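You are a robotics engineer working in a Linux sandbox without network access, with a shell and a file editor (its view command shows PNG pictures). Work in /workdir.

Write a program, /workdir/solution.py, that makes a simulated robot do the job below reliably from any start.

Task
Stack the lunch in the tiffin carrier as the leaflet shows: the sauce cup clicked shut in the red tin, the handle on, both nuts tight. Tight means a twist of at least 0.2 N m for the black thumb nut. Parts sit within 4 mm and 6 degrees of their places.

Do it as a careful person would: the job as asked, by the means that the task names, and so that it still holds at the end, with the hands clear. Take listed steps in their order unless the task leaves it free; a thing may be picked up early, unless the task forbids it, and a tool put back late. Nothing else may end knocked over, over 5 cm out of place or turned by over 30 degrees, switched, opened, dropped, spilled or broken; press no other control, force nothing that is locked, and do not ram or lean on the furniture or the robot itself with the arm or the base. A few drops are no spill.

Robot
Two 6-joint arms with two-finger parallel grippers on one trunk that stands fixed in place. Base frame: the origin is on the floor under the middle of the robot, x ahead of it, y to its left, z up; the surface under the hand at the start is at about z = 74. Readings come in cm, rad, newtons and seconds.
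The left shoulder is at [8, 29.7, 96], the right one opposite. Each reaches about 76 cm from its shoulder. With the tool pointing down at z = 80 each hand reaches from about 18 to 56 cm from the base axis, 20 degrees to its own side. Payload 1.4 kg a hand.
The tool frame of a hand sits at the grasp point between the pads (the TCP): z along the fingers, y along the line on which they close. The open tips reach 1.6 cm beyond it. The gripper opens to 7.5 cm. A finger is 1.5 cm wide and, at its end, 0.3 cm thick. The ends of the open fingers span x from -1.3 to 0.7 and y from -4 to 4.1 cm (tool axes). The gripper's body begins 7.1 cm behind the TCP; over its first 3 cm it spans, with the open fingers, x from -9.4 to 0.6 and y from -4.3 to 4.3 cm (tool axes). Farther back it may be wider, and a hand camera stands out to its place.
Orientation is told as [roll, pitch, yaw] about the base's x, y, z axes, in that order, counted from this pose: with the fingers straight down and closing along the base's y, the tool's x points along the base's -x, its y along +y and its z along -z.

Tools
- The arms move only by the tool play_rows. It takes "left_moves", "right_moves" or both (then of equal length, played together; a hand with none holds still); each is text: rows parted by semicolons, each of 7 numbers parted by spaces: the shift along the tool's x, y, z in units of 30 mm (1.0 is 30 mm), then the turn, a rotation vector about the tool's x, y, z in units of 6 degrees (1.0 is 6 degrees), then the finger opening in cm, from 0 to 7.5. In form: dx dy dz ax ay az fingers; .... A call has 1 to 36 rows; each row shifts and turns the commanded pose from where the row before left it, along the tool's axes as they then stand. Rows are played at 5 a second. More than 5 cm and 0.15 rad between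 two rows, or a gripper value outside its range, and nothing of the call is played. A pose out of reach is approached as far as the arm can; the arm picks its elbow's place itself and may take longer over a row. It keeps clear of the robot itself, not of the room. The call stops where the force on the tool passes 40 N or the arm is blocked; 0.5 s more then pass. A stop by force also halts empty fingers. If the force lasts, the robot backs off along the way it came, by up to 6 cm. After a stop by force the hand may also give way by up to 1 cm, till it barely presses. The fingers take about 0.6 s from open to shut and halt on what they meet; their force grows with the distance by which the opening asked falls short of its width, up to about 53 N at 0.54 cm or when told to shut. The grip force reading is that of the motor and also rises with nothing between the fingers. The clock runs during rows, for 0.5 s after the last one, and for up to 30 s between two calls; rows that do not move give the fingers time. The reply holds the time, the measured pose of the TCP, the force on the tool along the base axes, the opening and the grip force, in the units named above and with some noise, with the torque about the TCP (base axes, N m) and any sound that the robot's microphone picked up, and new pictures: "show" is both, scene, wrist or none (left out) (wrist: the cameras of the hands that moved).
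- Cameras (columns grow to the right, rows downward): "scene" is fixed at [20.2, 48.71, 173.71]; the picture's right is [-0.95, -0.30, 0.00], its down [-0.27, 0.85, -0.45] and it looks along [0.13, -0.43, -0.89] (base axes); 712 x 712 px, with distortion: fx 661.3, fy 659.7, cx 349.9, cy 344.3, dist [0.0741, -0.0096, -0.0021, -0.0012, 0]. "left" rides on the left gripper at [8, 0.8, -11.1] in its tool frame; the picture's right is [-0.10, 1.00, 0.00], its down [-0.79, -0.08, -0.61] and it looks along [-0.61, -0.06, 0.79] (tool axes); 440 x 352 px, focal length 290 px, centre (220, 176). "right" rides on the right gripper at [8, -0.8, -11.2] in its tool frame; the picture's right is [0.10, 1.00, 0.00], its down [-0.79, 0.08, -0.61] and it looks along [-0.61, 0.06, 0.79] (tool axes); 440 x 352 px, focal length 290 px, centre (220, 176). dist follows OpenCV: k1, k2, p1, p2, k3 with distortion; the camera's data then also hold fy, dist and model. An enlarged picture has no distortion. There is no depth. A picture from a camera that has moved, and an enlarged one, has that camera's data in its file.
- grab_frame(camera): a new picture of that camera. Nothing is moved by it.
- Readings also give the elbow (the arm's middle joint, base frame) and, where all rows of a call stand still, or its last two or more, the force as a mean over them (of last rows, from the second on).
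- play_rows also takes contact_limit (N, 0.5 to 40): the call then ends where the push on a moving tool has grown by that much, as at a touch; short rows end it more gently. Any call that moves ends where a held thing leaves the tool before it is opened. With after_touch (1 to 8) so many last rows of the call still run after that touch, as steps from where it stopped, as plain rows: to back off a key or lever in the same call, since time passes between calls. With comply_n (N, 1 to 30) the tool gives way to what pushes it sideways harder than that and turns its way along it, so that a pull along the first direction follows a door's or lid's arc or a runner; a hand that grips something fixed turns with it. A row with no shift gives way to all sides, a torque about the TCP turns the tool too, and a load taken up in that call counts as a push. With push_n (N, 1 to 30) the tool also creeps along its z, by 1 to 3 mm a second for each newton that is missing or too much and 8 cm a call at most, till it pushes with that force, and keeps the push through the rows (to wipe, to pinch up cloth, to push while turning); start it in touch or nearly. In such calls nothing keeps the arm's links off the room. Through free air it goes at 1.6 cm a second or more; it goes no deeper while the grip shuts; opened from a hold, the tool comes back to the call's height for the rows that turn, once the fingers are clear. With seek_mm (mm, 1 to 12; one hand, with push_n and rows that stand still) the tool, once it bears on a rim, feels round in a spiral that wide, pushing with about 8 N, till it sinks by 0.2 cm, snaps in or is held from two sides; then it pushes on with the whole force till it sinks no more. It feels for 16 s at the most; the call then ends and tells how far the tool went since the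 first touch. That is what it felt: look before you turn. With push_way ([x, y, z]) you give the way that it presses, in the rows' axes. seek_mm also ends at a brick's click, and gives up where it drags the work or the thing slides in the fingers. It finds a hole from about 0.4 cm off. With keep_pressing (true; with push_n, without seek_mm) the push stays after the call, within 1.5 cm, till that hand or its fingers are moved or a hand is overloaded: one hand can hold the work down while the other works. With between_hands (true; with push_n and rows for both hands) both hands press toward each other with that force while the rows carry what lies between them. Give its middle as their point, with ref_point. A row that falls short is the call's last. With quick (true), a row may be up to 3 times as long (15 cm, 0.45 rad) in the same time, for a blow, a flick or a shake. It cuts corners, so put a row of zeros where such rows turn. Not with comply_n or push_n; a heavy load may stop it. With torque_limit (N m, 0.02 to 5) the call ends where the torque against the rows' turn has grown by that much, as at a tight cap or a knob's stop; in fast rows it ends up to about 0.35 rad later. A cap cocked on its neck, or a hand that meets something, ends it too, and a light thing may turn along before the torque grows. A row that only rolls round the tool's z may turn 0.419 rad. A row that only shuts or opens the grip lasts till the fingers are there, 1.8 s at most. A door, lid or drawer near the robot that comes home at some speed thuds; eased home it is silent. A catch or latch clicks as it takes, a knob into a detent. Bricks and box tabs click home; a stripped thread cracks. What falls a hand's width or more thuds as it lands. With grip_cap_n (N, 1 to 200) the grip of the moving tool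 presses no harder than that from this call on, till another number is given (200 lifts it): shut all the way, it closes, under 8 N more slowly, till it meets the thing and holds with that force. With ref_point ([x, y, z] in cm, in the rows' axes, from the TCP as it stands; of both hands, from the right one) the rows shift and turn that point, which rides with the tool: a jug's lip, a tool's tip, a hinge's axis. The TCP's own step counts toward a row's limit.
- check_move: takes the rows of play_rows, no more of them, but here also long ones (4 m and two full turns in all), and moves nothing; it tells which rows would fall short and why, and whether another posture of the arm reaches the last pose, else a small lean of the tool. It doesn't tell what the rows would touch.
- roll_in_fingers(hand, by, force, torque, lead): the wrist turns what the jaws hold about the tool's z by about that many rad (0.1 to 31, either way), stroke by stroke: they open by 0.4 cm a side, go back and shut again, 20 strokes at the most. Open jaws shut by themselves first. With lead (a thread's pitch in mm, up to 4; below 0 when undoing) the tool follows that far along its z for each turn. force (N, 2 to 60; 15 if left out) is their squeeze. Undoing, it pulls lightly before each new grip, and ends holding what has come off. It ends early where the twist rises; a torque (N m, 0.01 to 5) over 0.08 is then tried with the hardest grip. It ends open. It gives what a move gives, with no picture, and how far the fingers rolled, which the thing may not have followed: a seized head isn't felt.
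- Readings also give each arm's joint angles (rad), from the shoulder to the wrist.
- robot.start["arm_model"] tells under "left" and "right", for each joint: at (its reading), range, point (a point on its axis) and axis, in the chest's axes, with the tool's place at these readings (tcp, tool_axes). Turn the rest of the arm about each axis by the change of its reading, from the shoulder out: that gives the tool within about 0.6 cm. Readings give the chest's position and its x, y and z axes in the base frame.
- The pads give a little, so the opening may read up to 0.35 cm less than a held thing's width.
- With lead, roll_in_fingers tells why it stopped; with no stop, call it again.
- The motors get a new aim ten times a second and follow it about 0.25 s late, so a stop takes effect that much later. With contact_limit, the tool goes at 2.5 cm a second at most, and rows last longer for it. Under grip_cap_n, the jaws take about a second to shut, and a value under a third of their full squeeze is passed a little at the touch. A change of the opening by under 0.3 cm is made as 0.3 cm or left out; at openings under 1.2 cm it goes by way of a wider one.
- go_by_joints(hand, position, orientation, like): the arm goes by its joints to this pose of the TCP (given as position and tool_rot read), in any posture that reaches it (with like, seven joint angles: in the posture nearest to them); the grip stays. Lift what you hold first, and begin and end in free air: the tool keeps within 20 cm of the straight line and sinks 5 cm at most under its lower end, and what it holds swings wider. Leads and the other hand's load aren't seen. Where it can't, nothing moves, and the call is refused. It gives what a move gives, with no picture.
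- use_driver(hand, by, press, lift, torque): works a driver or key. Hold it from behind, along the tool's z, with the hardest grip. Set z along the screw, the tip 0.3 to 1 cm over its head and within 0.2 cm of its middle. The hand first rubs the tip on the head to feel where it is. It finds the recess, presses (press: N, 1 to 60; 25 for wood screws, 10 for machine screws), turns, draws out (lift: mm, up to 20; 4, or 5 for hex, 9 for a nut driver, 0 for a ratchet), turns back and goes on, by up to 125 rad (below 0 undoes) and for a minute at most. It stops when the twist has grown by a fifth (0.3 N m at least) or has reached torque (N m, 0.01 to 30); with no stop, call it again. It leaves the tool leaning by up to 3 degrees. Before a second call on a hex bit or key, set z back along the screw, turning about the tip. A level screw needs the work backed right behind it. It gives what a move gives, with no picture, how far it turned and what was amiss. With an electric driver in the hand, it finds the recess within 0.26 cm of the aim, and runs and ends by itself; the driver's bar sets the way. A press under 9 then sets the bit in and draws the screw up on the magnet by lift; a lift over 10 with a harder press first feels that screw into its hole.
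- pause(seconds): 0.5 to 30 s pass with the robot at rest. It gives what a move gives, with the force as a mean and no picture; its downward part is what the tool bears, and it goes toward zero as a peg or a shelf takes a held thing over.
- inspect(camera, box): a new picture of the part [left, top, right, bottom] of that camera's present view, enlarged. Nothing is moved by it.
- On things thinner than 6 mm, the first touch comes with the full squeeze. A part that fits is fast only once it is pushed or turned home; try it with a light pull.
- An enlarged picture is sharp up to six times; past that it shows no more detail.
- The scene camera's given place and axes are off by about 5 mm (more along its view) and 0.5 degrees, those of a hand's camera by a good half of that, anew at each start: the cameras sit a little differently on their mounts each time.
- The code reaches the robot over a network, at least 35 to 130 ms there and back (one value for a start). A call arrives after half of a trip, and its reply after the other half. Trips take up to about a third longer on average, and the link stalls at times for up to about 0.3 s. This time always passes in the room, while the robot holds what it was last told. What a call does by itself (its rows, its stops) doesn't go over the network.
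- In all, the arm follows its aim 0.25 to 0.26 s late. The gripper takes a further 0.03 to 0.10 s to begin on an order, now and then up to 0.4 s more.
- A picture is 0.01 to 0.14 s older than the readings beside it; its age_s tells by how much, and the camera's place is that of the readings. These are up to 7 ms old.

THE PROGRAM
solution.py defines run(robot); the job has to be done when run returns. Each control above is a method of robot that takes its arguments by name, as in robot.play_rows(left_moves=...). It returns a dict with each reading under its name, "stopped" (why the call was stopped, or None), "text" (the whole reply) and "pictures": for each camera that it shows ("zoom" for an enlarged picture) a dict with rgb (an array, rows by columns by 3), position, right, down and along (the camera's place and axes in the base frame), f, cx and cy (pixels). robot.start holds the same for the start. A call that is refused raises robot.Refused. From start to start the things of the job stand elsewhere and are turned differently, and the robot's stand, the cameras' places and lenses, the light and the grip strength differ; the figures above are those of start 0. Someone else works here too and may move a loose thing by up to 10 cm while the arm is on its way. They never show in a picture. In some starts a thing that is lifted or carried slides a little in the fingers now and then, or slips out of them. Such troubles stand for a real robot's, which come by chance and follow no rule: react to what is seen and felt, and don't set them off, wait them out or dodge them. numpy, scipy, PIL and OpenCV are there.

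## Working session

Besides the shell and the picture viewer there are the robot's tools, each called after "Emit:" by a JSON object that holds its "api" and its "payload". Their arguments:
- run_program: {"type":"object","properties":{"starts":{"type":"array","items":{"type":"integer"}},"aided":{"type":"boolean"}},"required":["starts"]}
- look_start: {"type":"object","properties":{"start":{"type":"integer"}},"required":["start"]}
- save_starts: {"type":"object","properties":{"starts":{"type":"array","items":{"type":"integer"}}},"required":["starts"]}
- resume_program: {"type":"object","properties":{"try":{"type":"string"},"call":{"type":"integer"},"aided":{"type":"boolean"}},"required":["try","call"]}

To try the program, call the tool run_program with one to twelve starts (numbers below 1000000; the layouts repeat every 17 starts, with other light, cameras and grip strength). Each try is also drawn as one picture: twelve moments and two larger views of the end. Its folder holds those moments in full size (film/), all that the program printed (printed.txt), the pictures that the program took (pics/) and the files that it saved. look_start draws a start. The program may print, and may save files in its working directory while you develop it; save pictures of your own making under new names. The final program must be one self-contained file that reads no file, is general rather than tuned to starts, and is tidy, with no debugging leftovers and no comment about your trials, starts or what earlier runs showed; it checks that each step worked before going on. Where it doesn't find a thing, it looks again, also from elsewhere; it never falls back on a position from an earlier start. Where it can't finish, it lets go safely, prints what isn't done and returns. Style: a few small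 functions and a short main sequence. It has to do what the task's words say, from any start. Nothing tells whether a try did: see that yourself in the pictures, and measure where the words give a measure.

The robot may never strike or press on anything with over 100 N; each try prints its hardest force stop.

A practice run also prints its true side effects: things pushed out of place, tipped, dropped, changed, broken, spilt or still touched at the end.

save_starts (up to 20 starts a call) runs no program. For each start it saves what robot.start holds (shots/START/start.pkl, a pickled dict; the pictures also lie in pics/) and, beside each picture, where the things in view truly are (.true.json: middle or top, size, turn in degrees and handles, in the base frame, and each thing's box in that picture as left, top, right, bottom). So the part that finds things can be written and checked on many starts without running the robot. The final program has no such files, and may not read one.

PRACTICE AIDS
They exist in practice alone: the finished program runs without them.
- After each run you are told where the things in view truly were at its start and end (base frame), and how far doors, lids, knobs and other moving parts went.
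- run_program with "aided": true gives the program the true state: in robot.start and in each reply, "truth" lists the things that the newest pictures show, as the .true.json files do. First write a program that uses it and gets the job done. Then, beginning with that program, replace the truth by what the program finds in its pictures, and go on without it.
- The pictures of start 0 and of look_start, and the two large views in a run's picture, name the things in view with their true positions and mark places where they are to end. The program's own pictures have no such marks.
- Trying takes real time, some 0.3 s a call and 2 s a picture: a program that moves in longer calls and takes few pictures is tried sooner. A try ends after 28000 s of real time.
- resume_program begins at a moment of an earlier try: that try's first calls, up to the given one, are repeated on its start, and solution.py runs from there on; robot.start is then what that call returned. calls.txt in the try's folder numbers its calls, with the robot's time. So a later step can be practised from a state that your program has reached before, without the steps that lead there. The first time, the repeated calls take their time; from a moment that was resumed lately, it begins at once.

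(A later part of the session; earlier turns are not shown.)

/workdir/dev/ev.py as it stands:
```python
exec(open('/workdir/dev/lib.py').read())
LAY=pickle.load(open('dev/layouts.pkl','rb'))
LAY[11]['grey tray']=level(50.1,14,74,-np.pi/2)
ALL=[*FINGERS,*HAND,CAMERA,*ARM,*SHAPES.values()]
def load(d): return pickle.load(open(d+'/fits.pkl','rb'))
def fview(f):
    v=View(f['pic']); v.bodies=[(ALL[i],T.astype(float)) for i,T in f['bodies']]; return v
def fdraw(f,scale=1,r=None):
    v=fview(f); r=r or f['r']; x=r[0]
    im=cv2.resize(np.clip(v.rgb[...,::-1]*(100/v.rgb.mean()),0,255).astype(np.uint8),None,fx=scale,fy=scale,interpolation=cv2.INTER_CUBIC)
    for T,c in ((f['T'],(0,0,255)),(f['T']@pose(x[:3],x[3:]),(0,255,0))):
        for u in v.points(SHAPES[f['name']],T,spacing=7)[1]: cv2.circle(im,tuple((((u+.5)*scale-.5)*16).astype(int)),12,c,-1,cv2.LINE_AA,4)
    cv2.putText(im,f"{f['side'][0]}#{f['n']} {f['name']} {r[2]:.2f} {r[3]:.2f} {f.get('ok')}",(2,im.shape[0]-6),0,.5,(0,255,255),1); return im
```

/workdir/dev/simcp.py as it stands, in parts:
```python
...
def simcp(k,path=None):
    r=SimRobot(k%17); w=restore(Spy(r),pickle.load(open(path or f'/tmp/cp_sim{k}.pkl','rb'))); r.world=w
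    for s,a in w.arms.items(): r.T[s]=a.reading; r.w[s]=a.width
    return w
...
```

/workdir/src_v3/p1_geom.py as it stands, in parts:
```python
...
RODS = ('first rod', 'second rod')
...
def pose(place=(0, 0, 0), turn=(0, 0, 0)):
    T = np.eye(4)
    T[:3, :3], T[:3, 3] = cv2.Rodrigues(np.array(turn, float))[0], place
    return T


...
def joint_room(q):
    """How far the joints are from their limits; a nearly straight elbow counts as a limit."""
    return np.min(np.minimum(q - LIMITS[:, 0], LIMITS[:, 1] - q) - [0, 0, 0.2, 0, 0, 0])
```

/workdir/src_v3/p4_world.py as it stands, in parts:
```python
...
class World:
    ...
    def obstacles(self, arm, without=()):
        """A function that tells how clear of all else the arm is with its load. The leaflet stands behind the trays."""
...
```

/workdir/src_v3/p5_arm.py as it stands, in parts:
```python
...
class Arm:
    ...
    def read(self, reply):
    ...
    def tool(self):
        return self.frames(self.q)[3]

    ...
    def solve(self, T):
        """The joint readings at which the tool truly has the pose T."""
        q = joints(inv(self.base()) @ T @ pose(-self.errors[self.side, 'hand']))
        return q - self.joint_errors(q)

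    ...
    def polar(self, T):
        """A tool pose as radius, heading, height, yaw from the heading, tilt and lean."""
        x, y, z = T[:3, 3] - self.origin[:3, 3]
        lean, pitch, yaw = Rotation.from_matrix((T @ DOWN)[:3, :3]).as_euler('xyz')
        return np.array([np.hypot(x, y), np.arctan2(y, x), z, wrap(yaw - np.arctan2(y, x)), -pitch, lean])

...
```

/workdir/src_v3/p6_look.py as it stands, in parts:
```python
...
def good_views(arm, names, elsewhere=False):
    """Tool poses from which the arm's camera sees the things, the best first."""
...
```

```bash
cd /workdir && cat src/p7_plan.py; cat dev/tr.py; for s in 53 54 60 67; do grep -n TROUBLE runs/023_start$s/log.txt; done
```

```text
# ---------------------------------------------------------------- planning

TIN_GRIP = Grip(width=0.33, opening=2.4, tips=3.35, force=200)
NUT_GRIP = Grip(width=2.6, opening=3.6, tips=0.45, force=200)
GRIPS = {'frame': Grip(0.58, 3.0, 13.0, 200), 'yellow tin': TIN_GRIP, 'green tin': TIN_GRIP, 'red tin': TIN_GRIP,
         'cup': Grip(4.1, 5.2, 1.05, 12), 'cap': Grip(4.8, 5.9, 0.25, 12), 'lid': Grip(3.0, 4.6, 1.6, 200),
         'handle': Grip(1.6, 5.0, 6.1, 200), 'first nut': NUT_GRIP, 'second nut': NUT_GRIP}
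# In the leaflet's order: on what each part sits and how high, the two heights at which it is lined up on its
# way down, and what else shows where its seat is.
SEATS = {'yellow tin': Seat('frame', 0.6, (21.2, 16.25), RODS),
         'green tin': Seat('frame', 5.2, (21.2, 16.25), RODS),
         'red tin': Seat('frame', 9.8, (21.2, 16.25), RODS),
         'cup': Seat('red tin', 0.7, (7.2, 1.9), ('red tin',)),
         'cap': Seat('cup', 2.1, (6.4, 3.3), ('red tin',)),
         'lid': Seat('red tin', 4.4, (11.4, 5.6), ('red tin',)),
         'handle': Seat('frame', 14.45, (21.2, 19.65), RODS),
         'first nut': Seat('first rod', -0.7, (2.0, 0.4), ('first rod', 'handle')),
         'second nut': Seat('second rod', -0.7, (2.0, 0.4), ('second rod', 'handle'))}
NUT_DOWN = -1.3
Carry = namedtuple('Carry', 'cost arm grasp turn')


def lift_of(name):
    """How far over its grasp the hand is clear of a thing."""
    return SHAPES[name].height - GRIPS[name].tips + 2.4


def grasps(name):
    """The tool poses in which a thing can be held, in the thing's own frame."""
    around = np.radians(np.arange(0, 360, 15))
    across = around[np.abs(np.sin(around)) > 0.7]
    if 'tin' in name:
        spots = [(5.35 * np.cos(a), 5.35 * np.sin(a), a + s * np.pi / 2) for a in across for s in (-1, 1)]
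    elif name == 'frame':
        spots = [(x, 0, a) for x in (-ROD, ROD) for a in across]
    else:
        spots = [(0, 0, a) for a in (around[::12] if name == 'handle' else around)]
    from_pads = pose((0 if name in NUTS else 0.4, 0, -0.7))
    upright = [tool_pose((x, y, GRIPS[name].tips + 0.9 * np.cos(tilt) + np.sin(tilt)), yaw, tilt) @ from_pads
               for tilt in np.radians((0, 10, 20, 30)) for x, y, yaw in spots]
    leans = np.radians((0, -15, 15, -30, 30) if name == 'handle' else [0])
    return [pose((0, 0, 7.4), (lean, 0, 0)) @ pose((0, 0, -7.4)) @ G for lean in leans for G in upright]


def alike(name):
    """The turns that leave a thing the same."""
    return [level(0, 0, 0, a) for a in np.arange(0, 6.28, SHAPES[name].period or 15 * DEG)]


def strain(arm, name):
    """A function that tells how awkward it is to grip a thing at a tool pose and to rise from there; infinite if impossible."""
    clearance, grip, known = arm.world.obstacles(arm, [arm.world.other(arm).side, name]), GRIPS[name], {}

    def cost(T, rise):
        qs = [arm.solve(raised(T, h)) for h in (0, rise / 2, rise)]
        room = min(map(joint_room, qs))
        if room < 0.04:
            return np.inf
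        free = min([clearance(q, grip.opening) for q in qs] + [clearance(qs[0], grip.width)])
        crowding = 0.1 * max(38 - arm.world.other(arm).distance(T[:3, 3]), 0)
        failures = sum(np.abs((T - P) * (5, 5, 5, 1)).max() < 2.5 for P in arm.tried)
        return 0.1 / room + 0.6 / (free + 0.1) + (1 + T[2, 2]) * 3 + crowding + 2 * failures if free > 0 else np.inf

    def remembered(T, rise):
        key = (*T.round(2).ravel(), rise)
        if key not in known:
            known[key] = cost(T, rise)
        return known[key]
    return remembered


def best_carry(world, name, start, goal, rise):
    """The easiest way for one arm to take a thing from start to goal, where it may be turned to suit."""
    best = Carry(np.inf, None, None, None)
    for arm in world.arms.values():
        costs = strain(arm, name)
        for G in grasps(name):
            taking = costs(start @ G, lift_of(name))
            for turn in alike(name) if taking < best.cost else ():
                total = taking + costs(goal @ turn @ G, rise)
                if total < best.cost:
                    best = Carry(total, arm, G, turn)
    return best


def seat_pose(world, name, height=None):
    seat = SEATS[name]
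    return raised(level(*world.pose(seat.base)[:3, 3], yaw_of(world.pose(seat.base))), seat.height if height is None else height)


def carry_to_seat(world, name, start):
    rise = SEATS[name].stations[0] - SEATS[name].height
    return best_carry(world, name, start, seat_pose(world, name), rise)


def places_between_trays(world, margin):
    """Places on a grid that lie so far inside the outline of both trays, and so on the table."""
    hull = ConvexHull(np.vstack([apply(world.pose(tray), SHAPES[tray].points)[:, :2] for tray in TRAYS]))
    X = np.array([(x, y, TABLE) for x in range(15, 66) for y in range(-50, 41)], float)
    return X[(X[:, :2] @ hull.equations[:, :2].T + hull.equations[:, 2]).max(1) < -margin]


def stands(world):
    """Poses for the frame at which each hand can work on the rod at its own side, the best first."""
    X, (left, right), now = places_between_trays(world, 4.5), world.arms.values(), world.pose('frame')
    X, options = X[world.off_trays(X) > 9.5], []
    for yaw in np.radians(np.arange(45, 136, 15)):
        along = ROD * np.array([np.cos(yaw), np.sin(yaw), 0])
        far = np.maximum(left.distance(X + along), right.distance(X - along))
        either = np.max([np.minimum(left.distance(X + s * along), right.distance(X + s * along)) for s in (-1, 1)], 0)
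        cost = (3 * (either - 36.5).clip(0) + 2 * (far - 47).clip(0) + 0.7 * (left.distance(X) - 44).clip(0)
                + (right.distance(X) - 42).clip(0) + (33 - X[:, 0]).clip(0) + 0.1 * np.linalg.norm(X - now[:3, 3], axis=1))
        options.append((cost.min(), level(*X[cost.argmin()], yaw)))
    return [T for _, T in sorted(options, key=lambda option: option[0])]


def free_spots(world, name):
    """Poses at which a thing can be put down, well apart from each other, the nearest to both arms first."""
    size, places = SHAPES[name].radius, []
    X = places_between_trays(world, size)
    room = np.min([np.linalg.norm(X[:, :2] - world.pose(other)[:2, 3], axis=1) - SHAPES[other].radius
                   for other in world.things if other not in (name, *TRAYS)], 0) - size
    X = X[(np.abs(world.off_trays(X)) > size + 2) & (room > 3)]
    for place in X[np.argsort(np.maximum(*(arm.distance(X) for arm in world.arms.values())))]:
        if all(np.linalg.norm(place - other) > 4 for other in places):
            places.append(place)
    yaws = (0, np.pi / 2) if SHAPES[name].period else (0,)
    return [level(*place[:2], world.floor(name, place), yaw) for place in places[:30] for yaw in yaws]


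def relay(world, name):
    """A free spot from which a part can go to its seat, or at least one nearer to that, and the carry to it."""
    start, last, options = world.pose(name), nearest_arm(world, seat_pose(world, name)[:3, 3]), []
    for spot in free_spots(world, name):
        there = best_carry(world, name, start, spot, lift_of(name))
        if there.arm:
            onward = carry_to_seat(world, name, spot)
            options.append((there.cost + min(onward.cost, 100 + last.distance(spot[:3, 3])), spot, there, onward))
        if sum(option[0] < 100 for option in options) > 4:
            break
    for _, spot, there, onward in sorted(options, key=lambda option: option[0]):
        visits = [(there.arm, there.turn @ there.grasp)] + [(onward.arm, onward.grasp)] * bool(onward.arm)
        if all(arm.route(raised(spot @ G, lift_of(name))) for arm, G in visits):
            return spot, there
    raise Trouble(f'the {name} is out of reach')


def nut_grasp(yaw, tilt):
    """A grasp on a seated nut. The tilt brings the wrist over the nut, and the backs of the fingers past the handle."""
    return tool_pose((0, 0, 1.7), yaw, tilt) @ pose((0.15, 0, -0.7))


def stroke(arm, nut):
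    """The longest run of grasps through which the hand can turn a seated nut clockwise and touch nothing else."""
    clearance, low = arm.world.obstacles(arm, [nut]), seat_pose(arm.world, nut, NUT_DOWN)
    reached = lambda G, rise: joint_room(arm.solve(raised(low @ G, rise))) > 0.07
    free = lambda G: reached(G, 0.6) and clearance(arm.solve(low @ G), NUT_GRIP.opening) > 0.3
    yaws, runs = arm.polar(low)[1] - yaw_of(low) + np.radians(np.arange(180, -180, -5)), [[]]
    for tilt in np.radians((15, 22)):
        runs += [list(itertools.dropwhile(lambda G: not reached(G, 0.6 + lift_of(nut)), run))
                 for ok, run in itertools.groupby([nut_grasp(yaw, tilt) for yaw in yaws], free) if ok]
    return max(runs, key=len)[:35]


def plan_turning(world, nut, other):
    """The arm and the stroke that turn a nut best while the other hand holds the carrier by the other nut, and that grasp."""
    options, T = [], seat_pose(world, other)
    away = yaw_of(T) + np.pi * (other == NUTS[0])
    for holder in world.arms.values():
        costs, arm = strain(holder, other), world.other(holder)
        for yaw, tilt in itertools.product(np.radians(np.arange(-60, 61, 15)), np.radians((35, 45, 55))):
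            G = nut_grasp(away + yaw - yaw_of(T), tilt)
            cost = costs(T @ G, lift_of(other))
            if cost < np.inf:
                holder.planned = holder.parts(holder.solve(T @ G))
                grasps, holder.planned = stroke(arm, nut), []
                options.append((cost + 100 / (len(grasps) + 0.1), arm, grasps, G))
    options = [option for option in options if len(option[2]) > 5]
    if not options:
        raise Trouble(f'there is no room to turn the {nut}')
    return min(options, key=lambda option: option[0])[1:]
import sys,re
# tr.py RUN k back : compact view of the k-th trouble
L=open(f'/workdir/runs/{sys.argv[1]}/log.txt').read().split('\n'); k=int(sys.argv[2]); back=int(sys.argv[3])
i=[j for j,l in enumerate(L) if 'TROUBLE' in l][k] if k<50 else [j for j,l in enumerate(L) if l[:4].strip() and int(l[:4])<=k][-1]
c=int(L[i][:4]); out=[]; last=None
for l in L[:i+1]:
    if not l[:4].strip() or int(l[:4])<c-back: continue
    m=re.match(r'\s*\d+\s+see (\S+) (.*) (True|False) hits (\S+) share (\S+)',l)
    if m:
        t=f"{m[2].replace(' tin','').replace('first ','1').replace('second ','2')} {m[3][0]}{m[4][1:] if m[4][0]=='0' else '1'}/{m[5][1:3] if m[5][0]=='0' else '1'}"
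        if m[1]==last: out[-1]+=', '+t
        else: out.append(f'{l[:4]} {m[1]} '+t)
        last=m[1]; continue
    last=None
    if 'sight' in l: continue
    l=re.sub(r'Carry\(.*?\)','',l); l=re.sub(r'\s+',' ',l)
    if ' move ' in l: l=l.split(' err')[0]+' F'+l.split(' F')[1]
    out.append(l[:120])
print('\n'.join(out))
304: 192 TROUBLE in line_up: the green tin could not be lined up
547: 337 TROUBLE in descend: the red tin was caught on its way down
699: 424 TROUBLE in approach: the cup is not where it was
210: 120 TROUBLE in line_up: the yellow tin could not be lined up
802: 455 TROUBLE in approach: the lid is not where it was
265: 160 TROUBLE in seat_part: stopped in row 5 (left hand): the held thing left the tool; the commanded pose is now the measured one
408: 253 TROUBLE in go: stopped in row 10 (right hand): the held thing left the tool; the commanded pose is now the measured one
541: 307 TROUBLE in line_up: the red tin could not be lined up
199: 128 TROUBLE in descend: the yellow tin was caught on its way down
490: 278 TROUBLE in line_up: the green tin could not be lined up
729: 417 TROUBLE in check_hold: the cup has slipped
```

```bash
cd /workdir && python3 dev/tr.py 023_start53 0 32 | cut -c1-110 | tail -40; echo ------; python3 dev/tr.py 023_start54 0 25 | cut -c1-110 | tail -28
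```

```text
 160 > post_watcher green tin
 161 l#75 green T.91/.5
 162 miss green tin [ 32.15 -12.56 95.18]/111 -> (0.107,0.180)
 163 l#77 green T.91/.5
 164 > post_watcher green tin
 165 l#79 green T.91/.5
 166 miss green tin [ 32.15 -12.56 95.18]/111 -> (0.116,0.178)
 167 l#81 green T.94/.5
 168 > post_watcher green tin
 169 l#83 green T.92/.5
 170 miss green tin [ 32.15 -12.56 95.18]/111 -> (0.137,0.153)
 171 l#85 green T.91/.5
 172 > post_watcher green tin
 173 l#87 green T.91/.5
 174 miss green tin [ 32.15 -12.56 95.18]/111 -> (0.146,0.148)
 175 l#89 green T.91/.5
 176 > post_watcher green tin
 177 l#91 green T.89/.5
 178 miss green tin [ 32.15 -12.56 95.18]/111 -> (0.174,0.286)
 179 l#93 green T.91/.5
 180 > post_watcher green tin
 181 l#95 green T.90/.5
 182 miss green tin [ 32.15 -12.56 95.18]/111 -> (0.200,0.304)
 183 move l by [-0.17 0.02 -0.21] F [-4.2, 6.3, -6.6] w 0.34
 184 move l by [-0.27 0.17 -0.12] F [1.5, -4.6, -1.1] w 0.34
 185 l#97 green T.94/.5
 186 > post_watcher green tin
 187 l#99 green T.93/.5
 188 miss green tin [ 32.15 -12.56 95.18]/111 -> (0.038,0.227)
 189 l#101 green T.92/.5
 190 > post_watcher green tin
 191 l#103 green T.92/.5
 192 miss green tin [ 32.15 -12.56 95.18]/111 -> (0.068,0.233)
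 192 TROUBLE in line_up: the green tin could not be lined up
------
 108 l#58 yellow T.97/.9, frame T.96/.2, 1rod T.97/1
 108 doubt 0.083
 108 miss yellow tin [ 32.85 -15.1 95.23]/90 -> (0.329,0.019)
 109 r#59 yellow T.83/.6
 110 l#60 yellow T.97/.9, frame T.97/.2, 1rod T.97/1
 110 doubt 0.080
 110 miss yellow tin [ 32.85 -15.1 95.23]/90 -> (0.332,0.016)
 111 r#61 yellow T.82/.6
 112 l#62 yellow T.97/.9, frame T.97/.2, 1rod T1/1
 112 doubt 0.078
 112 miss yellow tin [ 32.85 -15.1 95.23]/90 -> (0.336,0.017)
 113 r#63 yellow T.83/.6
 114 l#64 yellow T.98/.9, frame T.97/.2, 1rod T1/1
 114 doubt 0.077
 114 miss yellow tin [ 32.85 -15.1 95.23]/90 -> (0.335,0.017)
 115 r#65 yellow T.83/.6
 116 l#66 yellow T.97/.9, frame T.97/.2, 1rod T1/1
 116 doubt 0.076
 116 miss yellow tin [ 32.85 -15.1 95.23]/90 -> (0.336,0.016)
 117 r#67 yellow T.83/.6
 118 l#68 yellow T.97/.9, frame T.96/.2, 1rod T1/1
 118 doubt 0.075
 118 miss yellow tin [ 32.85 -15.1 95.23]/90 -> (0.337,0.015)
 119 r#69 yellow T.82/.6
 120 l#70 yellow T.98/.9, frame T.98/.2, 1rod T1/1
 120 doubt 0.074
 120 miss yellow tin [ 32.85 -15.1 95.23]/90 -> (0.337,0.014)
 120 TROUBLE in line_up: the yellow tin could not be lined up
```

```bash
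cd /workdir && python3 dev/tr.py 023_start60 2 20 | cut -c1-110 | tail -22; echo ------; python3 dev/tr.py 023_start67 1 20 | cut -c1-110 | tail -22
```

```text
 297 miss red tin [36.93 -1.87 95.27]/106 -> (0.369,0.107)
 298 r#115 red T.85/.4
 299 l#116 red T.94/.7, frame T.92/.1, green T1/.2, 2rod T.93/1
 299 doubt 0.066
 299 miss red tin [36.93 -1.86 95.27]/106 -> (0.370,0.100)
 300 r#117 red T.85/.4
 301 l#118 red T.94/.7, frame T.92/.1, green T1/.2, 2rod T.94/1
 301 doubt 0.064
 301 miss red tin [36.93 -1.86 95.27]/106 -> (0.367,0.095)
 302 r#119 red T.85/.4
 303 l#120 red T.95/.7, frame T.92/.1, green T1/.2, 2rod T.92/1
 303 doubt 0.063
 303 miss red tin [36.93 -1.86 95.27]/107 -> (0.364,0.091)
 304 r#121 red T.86/.4
 305 l#122 red T.95/.7, frame T.92/.1, green T1/.2, 2rod T.94/1
 305 doubt 0.061
 305 miss red tin [36.93 -1.86 95.27]/107 -> (0.359,0.091)
 306 r#123 red T.85/.4
 307 l#124 red T.96/.7, frame T.93/.1, green T1/.2, 2rod T.94/1
 307 doubt 0.060
 307 miss red tin [36.93 -1.85 95.28]/107 -> (0.356,0.086)
 307 TROUBLE in line_up: the red tin could not be lined up
------
 268 miss green tin [33.82 -0.11 95.25]/91 -> (0.344,0.088)
 269 l#115 green T.92/.4
 270 r#116 green T.76/.7, frame T.81/.2, 2rod T.85/1
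 270 doubt 0.053
 270 miss green tin [33.82 -0.11 95.25]/91 -> (0.344,0.087)
 271 l#117 green T.91/.4
 272 r#118 green T.77/.7, frame T.80/.2, 2rod T.89/1
 272 doubt 0.052
 272 miss green tin [33.82 -0.12 95.25]/91 -> (0.339,0.085)
 273 l#119 green T.91/.4
 274 r#120 green T.78/.7, frame T.84/.2, 2rod T.86/1
 274 doubt 0.050
 274 miss green tin [33.82 -0.12 95.25]/91 -> (0.336,0.082)
 275 l#121 green T.90/.4
 276 r#122 green T.80/.7, frame T.81/.2, 2rod T.89/1
 276 doubt 0.049
 276 miss green tin [33.82 -0.12 95.25]/91 -> (0.329,0.075)
 277 l#123 green T.90/.4
 278 r#124 green T.77/.7, frame T.81/.2, 2rod T.86/1
 278 doubt 0.049
 278 miss green tin [33.82 -0.12 95.25]/91 -> (0.325,0.073)
 278 TROUBLE in line_up: the green tin could not be lined up
```

```bash
cd /workdir && python3 dev/tr.py 023_start53 0 62 | cut -c1-130 | head -48; grep -n "no route" runs/023_start53/log.txt | head; cat dev/show.py
```

```text
 131 carry_to_seat green tin [53.47 11.12 74.36]/97 -> 
 131 > post_watcher green tin
 133 > approach left green tin [-0.71 5.35 5.04]/15 2.400
 134 > go left [48.26 9.76 83.45]/112
 136 move l by [-0.81 -0.04 -0.23] F [5.9, -1.1, -0.9] w 2.43
 137 move l by [ 0.17 -0.15 0.17] F [-1.1, 0.8, 0.1] w 2.43
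 138 l#62 green T.78/.6
 139 move l by [ 0.16 -0.26 -1.61] F [-0.9, -0.4, 1.7] w 2.43
 140 l#63 green T.84/.5
 141 move l by [ 0.01 0.06 -0.18] F [-0.1, 0.6, 2.2] w 2.43
 142 move l by [-0.02 0.06 -2.34] F [-1.9, 0.6, 2.4] w 2.43
 143 move l by [ 0.06 -0.15 0.05] F [0.9, -1.6, 0.2] w 2.43
 144 move l by [-0.07 -0.02 0.06] F [1.6, -0.9, -1.0] w 2.43
 145 move l by [ 0.07 -0.07 0.13] F [0.8, -0.3, -2.4] w 2.43
 145 > grip left green tin
 147 move l by [0. 0. 3.] F [1.5, 0.0, -6.3] w 0.34
 147 > check_hold left green tin
 148 l#64 green T.90/.5
 148 > go left [ 27.46 -15.05 100.15]/125
 149 > line_up green tin 21.200 0.250
 150 move l by [ 0.51 -0.03 0.01] F [-4.1, 7.9, -6.5] w 0.34
 151 l#65 green T.92/.5
 152 > post_watcher green tin
 153 l#67 green T.91/.5
 154 miss green tin [ 32.15 -12.56 95.18]/111 -> (0.103,0.166)
 155 l#69 green T.91/.5
 156 > post_watcher green tin
 157 l#71 green T.91/.5
 158 miss green tin [ 32.15 -12.56 95.18]/111 -> (0.101,0.171)
 159 l#73 green T.91/.5
 160 > post_watcher green tin
 161 l#75 green T.91/.5
 162 miss green tin [ 32.15 -12.56 95.18]/111 -> (0.107,0.180)
 163 l#77 green T.91/.5
 164 > post_watcher green tin
 165 l#79 green T.91/.5
 166 miss green tin [ 32.15 -12.56 95.18]/111 -> (0.116,0.178)
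 167 l#81 green T.94/.5
 168 > post_watcher green tin
 169 l#83 green T.92/.5
 170 miss green tin [ 32.15 -12.56 95.18]/111 -> (0.137,0.153)
 171 l#85 green T.91/.5
 172 > post_watcher green tin
 173 l#87 green T.91/.5
 174 miss green tin [ 32.15 -12.56 95.18]/111 -> (0.146,0.148)
 175 l#89 green T.91/.5
 176 > post_watcher green tin
 177 l#91 green T.89/.5
1161: 639   no route right [ 37.08  -0.2  -11.12   0.44   0.    -0.26] -> [31.42  0.58  6.85  1.37  0.   -0.24]
exec(open('/workdir/dev/ev.py').read())
def pics(d,ns,scale=1,cols=3,out='/tmp/f.png',names=None):
    F=load(d); ims=[]
    for n in ns:
        fs=[f for f in F if f['n']==n and f['mode']=='measure' and (not names or f['name'] in names)]
        if not fs: continue
        v=fview(fs[0]); im=cv2.resize(np.clip(v.rgb[...,::-1]*(100/v.rgb.mean()),0,255).astype(np.uint8),(440*scale,352*scale),interpolation=cv2.INTER_CUBIC); k=440*scale/v.rgb.shape[1]
        for i,f in enumerate(fs):
            v=fview(f); x=f['r'][0]
            for u in v.points(SHAPES[f['name']],f['T']@pose(x[:3],x[3:]),spacing=7)[1]: cv2.circle(im,tuple((((u+.5)*k-.5)*16).astype(int)),10,(0,255,0) if f.get('ok') else (0,0,255) if f.get('ok') is not None else (255,128,0),-1,cv2.LINE_AA,4)
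            cv2.putText(im,f"{f['side'][0]}#{n} {f['name']} {f['r'][2]:.2f} {f['r'][3]:.2f}",(2,12+12*i),0,.4,(0,255,255),1)
        ims.append(im)
    ims+=[ims[0]*0]*(-len(ims)%cols); cv2.imwrite(out,np.vstack([np.hstack(ims[i:i+cols]) for i in range(0,len(ims),cols)]))
if __name__=='__main__': pics('runs/'+sys.argv[1],[int(a) for a in sys.argv[4:]],int(sys.argv[2]),int(sys.argv[3]))
```

```bash
cd /workdir && sed -n 195,235p runs/023_start53/log.txt | cut -c1-150; sed -n 304,320p runs/023_start53/log.txt | cut -c1-150; ls runs/023_start53 | head -30; ls runs/023_start53/pics | sed -n 60,70p; cat dev/simcp.py
```

```text
 118    move r by [ 0.12 -0.13 -0.34] err [-0.07 -0.02 -0.06] [ 0.3 -0.1 -0.2] F [1.6, 0.5, -0.5] w 0.36
 119    move r by [ 0.07  0.02 -0.14] err [-0.05 -0.04  0.07] [-0.   0.1 -0.1] F [-3.5, -0.2, 0.3] w 0.36
 120    move r by [ 0.05  0.04 -0.07] err [-0.03  0.05  0.05] [-0.2  0.1 -0. ] F [-2.4, -2.0, 0.5] w 0.36
 120 > confirm right yellow tin
 121     see r#56 yellow tin True hits 0.88 share 0.62 x [0.04 0.02 0.03] [ 0.1 -0.1  0.1]
 121     see r#56 frame True hits 0.80 share 0.33 x [ 0.11 -0.04  0.12] [-0.1 -0.   0.1]
 122     see l#57 frame True hits 0.76 share 0.47 x [-0.03  0.12  0.01] [-0.  -0.   0.2]
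 122     see l#57 yellow tin True hits 0.95 share 0.56 x [ 0.08 -0.04  0.03] [-0.1 -0.   0.1]
 122     see l#57 first rod False hits 0.69 share 1.00 x [ 0.58 -1.12  0.67] [ 0.  -0.1  0. ]
 122   sight yellow tin (right,left) (first rod,second rod) -> (True,True)
 122   miss yellow tin [ 32.11 -12.55  74.59]/111 -> (0.074,0.045)
 122 > let_go right yellow tin [ 32.11 -12.55  74.59]/111 frame
 124    move r by [0. 0. 7.] err [0.07 0.05 0.04] [ 0.2 -0.1  0.2] F [0.9, 1.0, -3.1] w 2.36
 125 > confirm right yellow tin
 126     see r#58 yellow tin True hits 0.83 share 0.54 x [-0.    0.03 -0.03] [ 0.1 -0.2 -0.2]
 126     see r#58 frame True hits 0.91 share 0.22 x [-0.06 -0.08 -0.  ] [ 0.  -0.1  0. ]
 126     see r#58 second rod True hits 0.90 share 1.00 x [-0.05 -0.05  0.01] [0. 0. 0.]
 127     see l#59 yellow tin True hits 0.95 share 0.95 x [ 0.04 -0.01  0.06] [0.  0.1 0.2]
 127     see l#59 frame True hits 0.80 share 0.64 x [-0.02  0.06 -0.02] [-0.  -0.   0.1]
 127     see l#59 first rod False hits 0.67 share 1.00 x [ 0.71 -1.34  0.8 ] [-0.  -0.1  0. ]
 127   sight yellow tin (right,left) (first rod,second rod) -> (True,True)
 127   seated yellow tin True [ 0.05  0.07 -0.01] tilt 0.1
 127 CHECKPOINT step3
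 127 > seat_part green tin
 127 > within_reach green tin
 131   carry_to_seat green tin [53.47 11.12 74.36]/97 -> Carry(2.9 left tilt 30)
 131 > post_watcher Carry(2.9 left tilt 30) green tin
 133 > approach left green tin [-0.71  5.35  5.04]/15 2.400
 134 > go left [48.26  9.76 83.45]/112
 136    move l by [-0.81 -0.04 -0.23] err [-0.17  0.15 -0.17] [ 0.1  0.  -0.1] F [5.9, -1.1, -0.9] w 2.43
 137    move l by [ 0.17 -0.15  0.17] err [ 0.03 -0.13  0.07] [-0.1 -0.3  0.2] F [-1.1, 0.8, 0.1] w 2.43
 138     see l#62 green tin True hits 0.78 share 0.65 x [-0.48 -0.17  0.17] [-0.   0.1 -0.5]
 139    move l by [ 0.16 -0.26 -1.61] err [-0.06 -0.07  0.17] [ 0.1  0.1 -0. ] F [-0.9, -0.4, 1.7] w 2.43
 140     see l#63 green tin True hits 0.84 share 0.59 x [-0.01  0.06 -0.03] [ 0.2 -0.  -0.1]
 141    move l by [ 0.01  0.06 -0.18] err [ 0.02 -0.06 -0.01] [-0.  0.  0.] F [-0.1, 0.6, 2.2] w 2.43
 142    move l by [-0.02  0.06 -2.34] err [-0.06  0.15 -0.05] [ 0.2  0.3 -0.2] F [-1.9, 0.6, 2.4] w 2.43
 143    move l by [ 0.06 -0.15  0.05] err [ 0.07  0.02 -0.06] [-0.1 -0.1  0.1] F [0.9, -1.6, 0.2] w 2.43
 144    move l by [-0.07 -0.02  0.06] err [-0.07  0.07 -0.13] [0.1 0.  0. ] F [1.6, -0.9, -1.0] w 2.43
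 145    move l by [ 0.07 -0.07  0.13] err [-0.02 -0.08  0.02] [-0.1 -0.1 -0.1] F [0.8, -0.3, -2.4] w 2.43
 145 > grip left green tin
 147    move l by [0. 0. 3.] err [-0.58  0.26 -0.39] [ 1.   1.1 -0.7] F [1.5, 0.0, -6.3] w 0.34
 192 TROUBLE in line_up: the green tin could not be lined up
 192 CHECKPOINT trouble192
 192 > free_hands 
 192 > set_down left green tin [53.55 10.91 74.37]/97
 192 > go left [48.38  9.65 83.36]/111
 194     see l#105 green tin True hits 0.90 share 0.53 x [0.03 0.03 0.  ] [-0.  -0.1  0.3]
 194   sight green tin (left) -> (True,False)
 195    move l by [ 0.08 -0.17 -1.96] err [-0.12 -0.12 -0.07] [ 0.1 -0.1 -0.1] F [-2.9, 1.0, -2.3] w 0.34
 196    move l by [ 0.12  0.12 -1.33] err [0.16 0.04 0.07] [0.2 0.1 0. ] F [-3.9, 0.9, -1.3] w 0.34
 197    move l by [-0.16 -0.04 -0.47] err [ 0.07 -0.02 -0.02] [0.  0.1 0.2] F [0.9, -0.4, -1.2] w 0.34
 198    move l by [-0.07  0.02 -0.18] err [-0.   -0.02  0.06] [-0.1 -0.3  0.2] F [2.9, -1.0, 2.8] w 0.34
 198 > let_go left green tin [53.55 10.91 74.37]/97
 200    move l by [0. 0. 4.] err [ 0.09 -0.09  0.04] [-0.4 -0.4  0.3] F [0.5, -0.7, -2.4] w 2.36
 202 > find_stack 
 204   watch right (frame) -> True
 205     see r#106 frame True hits 0.77 share 0.79 x [-0.04 -0.01 -0.04] [ 0.   0.  -0.5]
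 205     see r#106 yellow tin True hits 0.94 share 0.94 x [-0.04 -0.   -0.06] [ 0.1 -0.   0.5]
calls.txt
cp_step0.pkl
cp_step1.pkl
cp_step10.pkl
cp_step11.pkl
cp_step12.pkl
cp_step2.pkl
cp_step3.pkl
cp_step4.pkl
cp_step5.pkl
cp_step6.pkl
cp_step7.pkl
cp_step8.pkl
cp_step9.pkl
cp_trouble192.pkl
cp_trouble337.pkl
cp_trouble424.pkl
film
film.png
fits.pkl
log.txt
pics
printed.txt
solution.py
043_left.png
044_zoom.json
044_zoom.png
045_left.json
045_left.png
046_zoom.json
046_zoom.png
047_right.json
047_right.png
052_right.json
052_right.png
__name__='x'
exec(open('/workdir/dev/sim.py').read())
def simcp(k,path=None):
    r=SimRobot(k%17); w=restore(Spy(r),pickle.load(open(path or f'/tmp/cp_sim{k}.pkl','rb'))); r.world=w
    for s,a in w.arms.items(): r.T[s]=a.reading; r.w[s]=a.width
    return w
def why(a,T,n=12):
    w=a.world; cl=w.obstacles(a); load=a.cargo(); s,g=a.polar(a.tool()),a.polar(T); print(a.side,s,'->',g,'other',w.other(a).polar(w.other(a).tool()))
    P=[a.from_polar(*(s+(g-s)*t)) for t in np.linspace(0,1,n)]
    print('  room ',np.array([joint_room(a.solve(p)) for p in P])); print('  clear',np.array([cl(a.solve(p),a.width,load) for p in P])); print('  q',a.q,a.solve(T))
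```

```bash
cd /workdir && head -12 dev/sim.py | cut -c1-200; cat > /tmp/t1.py <<'EOF'
exec(open('/workdir/dev/simcp.py').read())
w=simcp(53,'/workdir/runs/023_start53/cp_trouble192.pkl')
L,R=w.arms['left'],w.arms['right']
print(L.polar(L.tool()),R.polar(R.tool()), R.width, R.opening)
V=good_views(R,['green tin',*RODS])
print(len(V))
cl=w.obstacles(R)
c=np.array([cl(R.solve(T),R.width) for T in V]); jr=np.array([joint_room(R.solve(T)) for T in V])
print(np.sort(c)[::-1][:20],(c>1.5).sum(), jr.min())
print([i for i in range(len(V)) if c[i]>1.5][:20])
print(w.pose('frame')[:3,3], L.tool()[:3,3])
EOF
python3 /tmp/t1.py
```

```text
"""offline kinematic simulator: ideal motion, ideal fits"""
exec(open('/workdir/dev/ev.py').read())
FRICTION=FRICTION*0
class SimRobot:
    class Refused(Exception): pass
    def __init__(s,k):
        s.start=pickle.load(open(f'shots/{k}/start.pkl','rb')); s.T={}; s.w={}; s.mount={}; s.clock=0
        for d in ('left','right'):
            s.T[d]=pose(s.start[d+'_position'],Rotation.from_euler('xyz',s.start[d+'_tool_rot']).as_rotvec())@DOWN; s.w[d]=7.5; p=s.start['pictures'][d]
            s.mount[d]=inv(s.T[d])@pose(p['position'],Rotation.from_matrix(np.c_[p['right'],p['down'],p['along']]).as_rotvec())
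    def reply(s):
        r=dict(stopped=None,text='')
[49.84 -1.13  3.94  0.17  0.52 -0.  ] [23.04 -0.91  5.82  0.01  0.09 -0.  ] 7.45 7.5
296
[ 0.6  -0.05 -0.15 -0.37 -0.61 -0.72 -1.21 -1.51 -1.55 -1.59 -1.6  -1.66 -1.78 -1.89 -2.06 -2.12 -2.12 -2.37 -2.56 -2.61] 0 0.0502172514346888
[]
[ 32.15 -12.56  73.98] [ 27.4  -15.01  99.96]
```

```bash
cd /workdir && python3 dev/tr.py 023_start53 1 26 | cut -c1-150 | tail -36
```

```text
 311 l#143 red T.93/.8, 1rod T1/.7
 311 doubt 0.057
 311 miss red tin [ 32.14 -12.35 90.26]/112 -> (0.091,0.060)
 312 move r by [ 0.02 -0.1 -0.05] F [3.8, 2.4, 0.2] w 0.34
 313 r#144 red T.82/.7
 314 l#145 red T.94/.8, 1rod T1/.7
 314 doubt 0.054
 314 miss red tin [ 32.14 -12.37 90.26]/112 -> (0.086,0.037)
 315 move r by [ 0.04 -0.08 0.03] F [1.3, 0.6, -2.6] w 0.34
 316 move r by [ 0.09 -0.02 0.05] F [-4.5, -2.0, -3.4] w 0.34
 317 move r by [-0.19 0.03 -0.07] F [2.9, 1.4, 0.1] w 0.34
 318 move r by [-0.06 0.03 0.01] F [5.0, 1.9, -0.1] w 0.34
 319 r#146 red T.81/.7
 320 l#147 red T.93/.9, 1rod T1/.6
 320 doubt 0.054
 320 miss red tin [ 32.14 -12.38 90.26]/112 -> (0.195,0.061)
 321 move r by [0.15 0.07 0.07] F [-2.5, -2.3, -3.3] w 0.34
 322 r#148 red T.82/.7
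 323 l#149 red T.93/.9, 1rod T1/.7
 323 doubt 0.052
 323 miss red tin [ 32.14 -12.38 90.26]/112 -> (0.062,0.019)
 323 > descend red tin [15.75 15.15 14.35] 0.700
 324 move r by [ 0.04 0. -0.52] F [-0.2, 0.2, 0.4] w 0.34
 325 move r by [-0.06 -0.03 -0.67] F [0.2, 0.3, 0.5] w 0.34
 326 move r by [-0.02 0. -0.81] F [2.1, 0.8, 0.5] w 0.34
 326 > confirm right red tin
 327 r#150 red T.82/.7
 328 l#151 red T.91/.8, 2rod F.38/1
 330 watch left (red tin) -> True
 331 r#152 red T.81/.7, 1rod F.31/1
 332 l#153 red T.90/.8, 1rod F.62/1
 335 watch left (red tin) -> True
 336 r#154 red T.83/.7, 2rod F.63/1
 337 l#155 red T.91/.7
 337 TROUBLE in descend: the red tin was caught on its way down
```

```bash
cd /workdir && python3 dev/tr.py 023_start67 0 26 | cut -c1-150 | tail -36
```

```text
 102 > post_watcher yellow tin
 104 l#52 yellow T.78/.6
 105 r#53 yellow T.94/.6, 2rod T1/.7
 105 miss yellow tin [33.8 -0.11 90.27]/90 -> (0.249,0.156)
 106 move l by [ 0.01 -0.25 0.09] F [-4.0, 4.7, -5.2] w 0.37
 107 move l by [-0.14 0.06 -0.14] F [2.4, -2.3, -1.3] w 0.37
 108 move l by [-0.01 0.03 0.08] F [1.2, 0.0, -4.5] w 0.37
 109 move l by [-0.04 -0.04 0.07] F [1.3, -1.9, -4.8] w 0.37
 110 l#54 yellow T.80/.6
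 111 r#55 yellow T.92/.6, 2rod T1/.7
 111 doubt 0.082
 111 miss yellow tin [33.81 -0.11 90.27]/90 -> (0.086,0.050)
 112 move l by [ 0.03 -0.06 0.03] F [-1.8, 2.4, -5.2] w 0.37
 113 l#56 yellow T.80/.6
 114 r#57 yellow T.94/.6, 2rod T1/.7
 114 doubt 0.079
 114 miss yellow tin [33.81 -0.11 90.27]/90 -> (0.077,0.057)
 115 move l by [-0.05 0. -0.05] F [0.1, -0.4, -4.8] w 0.37
 116 l#58 yellow T.82/.6
 117 r#59 yellow T.94/.6, 2rod T1/.7
 117 doubt 0.080
 117 miss yellow tin [33.81 -0.11 90.27]/90 -> (0.038,0.026)
 117 > descend yellow tin [15.75 15.15 14.35] 0.700
 118 move l by [-0.01 -0.04 -0.48] F [0.1, -0.6, -1.1] w 0.37
 119 move l by [ 0.03 0.07 -0.81] F [0.8, -0.6, -1.0] w 0.37
 120 move l by [ 0.02 -0. -0.7 ] F [1.0, -0.4, -0.6] w 0.37
 120 > confirm left yellow tin
 121 l#60 yellow T.81/.6
 122 r#61 yellow T.91/.6
 123 watch right (yellow tin) -> True
 124 l#62 yellow T.76/.6
 125 r#63 yellow T.91/.8, 2rod F.65/.9
 126 watch right (yellow tin) -> True
 127 l#64 yellow T.81/.6
 128 r#65 yellow T.86/.6, 2rod F.59/1
 128 TROUBLE in descend: the yellow tin was caught on its way down
```

```bash
cd /workdir && python3 dev/show.py 023_start53 1 3 149 151 152 153 154 155 && cp /tmp/f.png /tmp/f1.png && python3 dev/show.py 023_start67 1 3 59 61 62 63 64 65 && python3 -c "
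import cv2,numpy as np
cv2.imwrite('/tmp/f.png',np.vstack([cv2.imread('/tmp/f1.png'),cv2.imread('/tmp/f.png')]))"; cat src/p2_shapes.py | sed -n 1,205p
```

```text
# ---------------------------------------------------------------- models of the things and of the robot
# An edge is a function of the eye's place and a spacing. It gives points, their tangents, the outward
# direction, a sign (1: brighter outside, -1: darker outside, 0: either) and a weight.

def ring(z, r, x=0.0, side=0, sign=0, span=1.45, keep=None, weight=1.0):
    """A level circle; side 1 is its half toward the eye, -1 its far half."""
    def sample(eye, step):
        half = span if side else np.pi
        n = max(int(2 * half * r / step), 10)
        a = np.arctan2(eye[1], eye[0] - x) + np.pi * (side < 0) + half * (2 * (np.arange(n) + 0.5) / n - 1)
        if keep:
            a = a[keep(r * np.cos(a) + x, r * np.sin(a))]
        out = np.c_[np.cos(a), np.sin(a), 0 * a]
        return out * r + [x, 0, z], np.c_[-out[:, 1], out[:, 0], 0 * a], out, sign, weight
    return sample


def line(a, b, weight=1.0):
    a, b = np.array(a, float), np.array(b, float)

    def sample(eye, step):
        n = max(int(np.linalg.norm(b - a) / step), 3)
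        along = np.tile((b - a) / np.linalg.norm(b - a), (n, 1))
        return a + np.outer((np.arange(n) + 0.5) / n, b - a), along, along, 0, weight
    return sample


def outline(a, b, r, sign=0, weight=1.0):
    """The two sides of a cylinder with the axis a-b, as they show from the eye."""
    def sample(eye, step):
        X, along = line(a, b)(eye, step)[:2]
        toward = eye - a - along[0] * ((eye - a) @ along[0])
        c = min(r / np.linalg.norm(toward), 1.0)
        toward /= np.linalg.norm(toward)
        out = np.repeat([c * toward + s * np.sqrt(1 - c * c) * np.cross(along[0], toward) for s in (1, -1)], len(X), 0)
        return np.vstack([X, X]) + r * out, np.vstack([along, along]), out, sign, weight * (c < 1)
    return sample


def wall(z0, z1, r, x=0.0, **options):
    return outline([x, 0, z0], [x, 0, z1], r, **options)


def spread(a, b, step):
    return np.linspace(a, b, int(np.linalg.norm(np.subtract(b, a)) / step) + 2)


def ball_round(points):
    middle = (points.min(0) + points.max(0)) / 2
    return middle, np.linalg.norm(points - middle, axis=1).max() + 0.5


class Tube:
    """An upright cylinder, hollow if it has an inner radius."""

    def __init__(self, z0, z1, outer, inner=-1.0, x=0.0):
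        self.z, self.outer, self.inner, self.x = np.array([z0, z1]), outer, inner, x
        circles = [(z, outer) for z in spread(z0, z1, 0.8)] + [(z1, r) for r in spread(max(inner, 0), outer, 0.8)]
        self.points = np.vstack([ring(z, r, x)(np.ones(3), 0.5)[0] for z, r in circles])

    def hides(self, X, eye):
        d = eye - X
        t = np.sort(((self.z + [0.03, -0.03])[:, None] - X[:, 2]) / (d[:, 2] + 1e-9), 0).clip(0, 1)
        p, d = X[:, :2] - [self.x, 0], d[:, :2]
        nearest = np.clip(-(p * d).sum(1) / ((d * d).sum(1) + 1e-9), *t)
        first, last, least = (np.linalg.norm(p + d * s[:, None], axis=1) for s in (*t, nearest))
        return (t[1] > t[0]) & (least < self.outer - 0.03) & (np.maximum(first, last) > self.inner + 0.03)


class Block:
    """The convex hull of some corners; its shadow in a picture is taken wider by the halo."""

    def __init__(self, corners, halo=-0.03, step=0.5):
        hull = ConvexHull(corners)
        self.planes, self.halo = np.unique(hull.equations.round(5), axis=0), halo
        sides = {tuple(sorted(pair)) for face in hull.simplices for pair in itertools.combinations(face, 2)}
        self.points = np.vstack([spread(hull.points[a], hull.points[b], step) for a, b in sides])
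        self.middle, self.size = ball_round(self.points)

    def heights(self, X):
        return X @ self.planes[:, :3].T + self.planes[:, 3]

    def hides(self, X, eye):
        a, b = self.heights(X) - self.halo, self.heights(eye) - self.halo
        t = a / (a - b + 1e-12)
        return np.where(a > 0, np.where(b > 0, 2, t), 0).max(1) < np.where((b > 0) & (a <= 0), t, 1).min(1)


def box(x, y, z, **options):
    return Block(list(itertools.product(x, y, z)), **options)


class Shape:
    """Edges to fit, solids that hide and obstruct, and painted lines as (edge, colour).

    The period is the turn after which it looks the same (0: round), and the error is that of its measures.
    A fit counts if more than the given share of its edges is found.
    """

    def __init__(self, edges, solids, paint, period=0.0, error=0.02, share=0.6):
        self.edges, self.solids, self.paint, self.period, self.error, self.share = edges, solids, paint, period, error, share
        self.points = np.vstack([solid.points for solid in solids])
        self.middle, self.size = ball_round(self.points)
        self.radius, self.height = np.hypot(*self.points.T[:2]).max(), self.points[:, 2].max()

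    def hides(self, X, eye):
        return np.any([solid.hides(X, eye) for solid in self.solids], 0)

    def sample(self, edges, eye, step):
        parts = [edge(eye, step) for edge in edges]
        columns = [np.vstack([p[i] for p in parts]) for i in range(3)]
        columns += [np.concatenate([np.full(len(p[0]), p[i], float) for p in parts]) for i in (3, 4)]
        keep = ~self.hides(columns[0], eye) & (columns[4] > 0)
        return [column[keep] for column in columns]


def tin_shape(colour, filling):
    edges = [ring(5, 5.2, side=1, sign=-1), ring(4.79, 5.2, side=-1, sign=-1), ring(4.79, 5.5, side=1, sign=1),
             ring(5, 5.5, side=-1, sign=1), wall(0.6, 4.6, 5.5), ring(0.42, 5.5, side=1, weight=0.5)]
    solids = [Tube(0.4, 5, 5.5, 5.2), Tube(0, filling, 5.2)]
    for x in (-ROD, ROD):
        free = dict(keep=lambda a, b: np.abs(a) > 6.4)
        edges += [ring(4.66, 0.41, x, weight=2), ring(4.66, 1.15, x, weight=1.5, **free), ring(3.42, 1.15, x, 1, **free)]
        solids += [Tube(3.42, 4.66, 1.15, 0.41, x)]
    return Shape(edges, solids, [(ring(2.8, 5.5, side=1, span=0.8), colour)], np.pi)


def frame_shape():
    free = dict(keep=lambda a, b: np.abs(b) > 1.3)
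    edges, solids = [ring(0.58, 5.8, **free), ring(0.03, 5.8, side=1, weight=0.5, **free)], [Tube(0, 0.58, 5.8)]
    for s in (-1, 1):
        edges += [wall(1.0, ROD_TOP - 0.3, 0.295, s * ROD), ring(ROD_TOP, 0.17, s * ROD, side=-1, span=1.0)]
        edges += [line([s * 8.26, -1.1, 0.56], [s * 8.26, 1.1, 0.56])]
        edges += [line([s * 5.8, y, 0.56], [s * 8.2, y, 0.56]) for y in (-1.2, 1.2)]
        solids += [Tube(0, ROD_TOP - 0.1, 0.3, x=s * ROD), box((s * 5.7, s * 8.26), (-1.2, 1.2), (0, 0.56))]
    return Shape(edges, solids, [(ring(0.6, 4), 'grey')], np.pi)


def handle_shape():
    edges = [outline([-2.1, 0, 7.4], [2.1, 0, 7.4], 0.8)] + [line([-5.9, y, 3.48], [5.9, y, 3.48]) for y in (-0.8, 0.8)]
    grip = [(x, 0.8 * np.cos(a), 7.4 + 0.8 * np.sin(a)) for x in (-2.2, 2.2) for a in np.arange(8) * np.pi / 4]
    solids = [box((-6.2, 6.2), (-0.8, 0.8), (3.05, 3.5)), Block(grip)]
    for s in (-1, 1):
        x = s * ROD
        edges += [ring(3.5, 0.41, x, weight=2), ring(3.5, 1.0, x, keep=lambda a, b: np.abs(a) > 6.3, weight=1.5),
                  wall(0.2, 3.0, 1.0, x), ring(0, 1.0, x, side=1, weight=0.5)]
        solids += [Tube(0, 3.5, 1.0, 0.41, x), Tube(3.5, 7.6, 0.3, x=s * 2.7)]
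    return Shape(edges, solids, [(line([-1.7, 0, 8.2], [1.7, 0, 8.2]), 'brown')], np.pi)


def open_fingers_shape():
    """The outlines of the wide open fingers as the hand's camera sees them, in the tool's frame."""
    ends = [((0.72, 3.9, 1.3), (0.72, 4.41, -1.5)), ((0.72, 4.76, -2.3), (0.72, 5.68, -4.5)),
            ((-1.16, 3.75, 1.0), (-3.76, 3.75, -3.0)), ((0.72, 3.72, 1.2), (0.72, 3.87, 1.2))]
    return Shape([line(*np.multiply(pair, (1, s, 1))) for pair in ends for s in (-1, 1)],
                 [box((-0.1, 0.1), (-6, 6), (-4.5, 1.6), halo=-9)], [])


def tray_shape(colour):
    edges, solids = [], []
    for k in range(4):
        T = level(0, 0, 0, k * np.pi / 2)
        edges += [line(*apply(T, [(14.42, y, 1.35) for y in (-12.5, 12.5)]))]
        solids += [Block(apply(T, list(itertools.product((14.2, 14.5), (-14.5, 14.5), (0, 1.4)))), -0.1, 0.6)]
    return Shape(edges, solids, [(ring(TRAY_FLOOR, 12), colour)], np.pi / 2, 0.15)


NUT = Shape([ring(1.7, 1.1, side=-1, sign=1, span=0.9), wall(0.1, 1.3, 1.3, sign=1), ring(0.03, 1.3, side=1, sign=1)],
            [Tube(0, 1.4, 1.3), Tube(0, 1.7, 1.1)], [(ring(1.7, 0.7), 'black')], share=0.48)
ROD_END = Shape([wall(-3, -0.3, 0.295), ring(0, 0.17, side=-1, span=1.0)], [Tube(-3, -0.1, 0.1)], [])
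SHAPES = {
    'yellow tin': tin_shape('yellow', 2.8),
    'red tin': tin_shape('red', 0.6),
    'green tin': tin_shape('green', 2.8),
    'lid': Shape([ring(0.88, 5.67, sign=-1), wall(1.5, 2.8, 1.51, sign=1), ring(2.87, 1.51, side=-1, sign=1),
                  ring(1.46, 1.48, side=1, sign=1)], [Tube(0, 0.88, 5.65), Tube(0.88, 2.87, 1.5)],
                 [(ring(1.0, 4.2), 'cream'), (ring(2.9, 0.8), 'black')], error=0.04),
    'frame': frame_shape(),
    'grey tray': tray_shape('grey'),
    'brown tray': tray_shape('brown'),
    'handle': handle_shape(),
    'cap': Shape([ring(1.03, 2.38, side=-1), wall(0.1, 0.95, 2.4), ring(0.03, 2.4, side=1)], [Tube(0, 1.0, 2.38)],
                 [(ring(1.1, 1.5), 'blue')]),
    'cup': Shape([ring(2.8, 2.03, side=-1, sign=-1), ring(2.8, 1.84, side=1, sign=1), wall(0.3, 2.6, 2.05, sign=-1),
                  ring(0.08, 2.03, side=1, sign=-1)], [Tube(0, 2.8, 2.03, 1.84), Tube(0, 1.9, 2)],
                 [(ring(2.4, 0.6), 'sauce')]),
    'first nut': NUT,
    'second nut': NUT,
    'first rod': ROD_END,
    'second rod': ROD_END,
    'left': open_fingers_shape(),
    'right': open_fingers_shape(),
}

PLATFORM, PEDESTAL = (17.0, 86.5), (11.0, 104.0)  # front and top of the robot's platform; radius and top of an arm's foot
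ROBOT_PART = dict(halo=0.3, step=1.5)
FINGERS = [Block([(x, s * y, z) for z, xs, ys in ((1.6, (-0.75, 0.7), (0, 0.3)), (-2, (-3.7, 0.7), (0, 0.9)),
                                                  (-6.6, (-9.4, 0.7), (0, 2.4))) for x in xs for y in ys], **ROBOT_PART)
           for s in (-1, 1)]
HAND = [box((-9.5, 1.1), (-4.8, 4.8), (-11, -6.6), **ROBOT_PART), box((-7.5, -1.3), (-3.1, 3.1), (-20, -11), **ROBOT_PART)]
CAMERA = box((0, 10.8), (-2.2, 2.2), (-13.8, -10.4), **ROBOT_PART)
ARM = [box((-4.5, 4.5), (-4.5, 4.5), (0, 30), **ROBOT_PART), box((-10, -1), (-4, 4), (-4, 28), **ROBOT_PART),
       box((-9.5, 3.5), (-3.6, 3.6), (-3.5, 11), **ROBOT_PART)]
```

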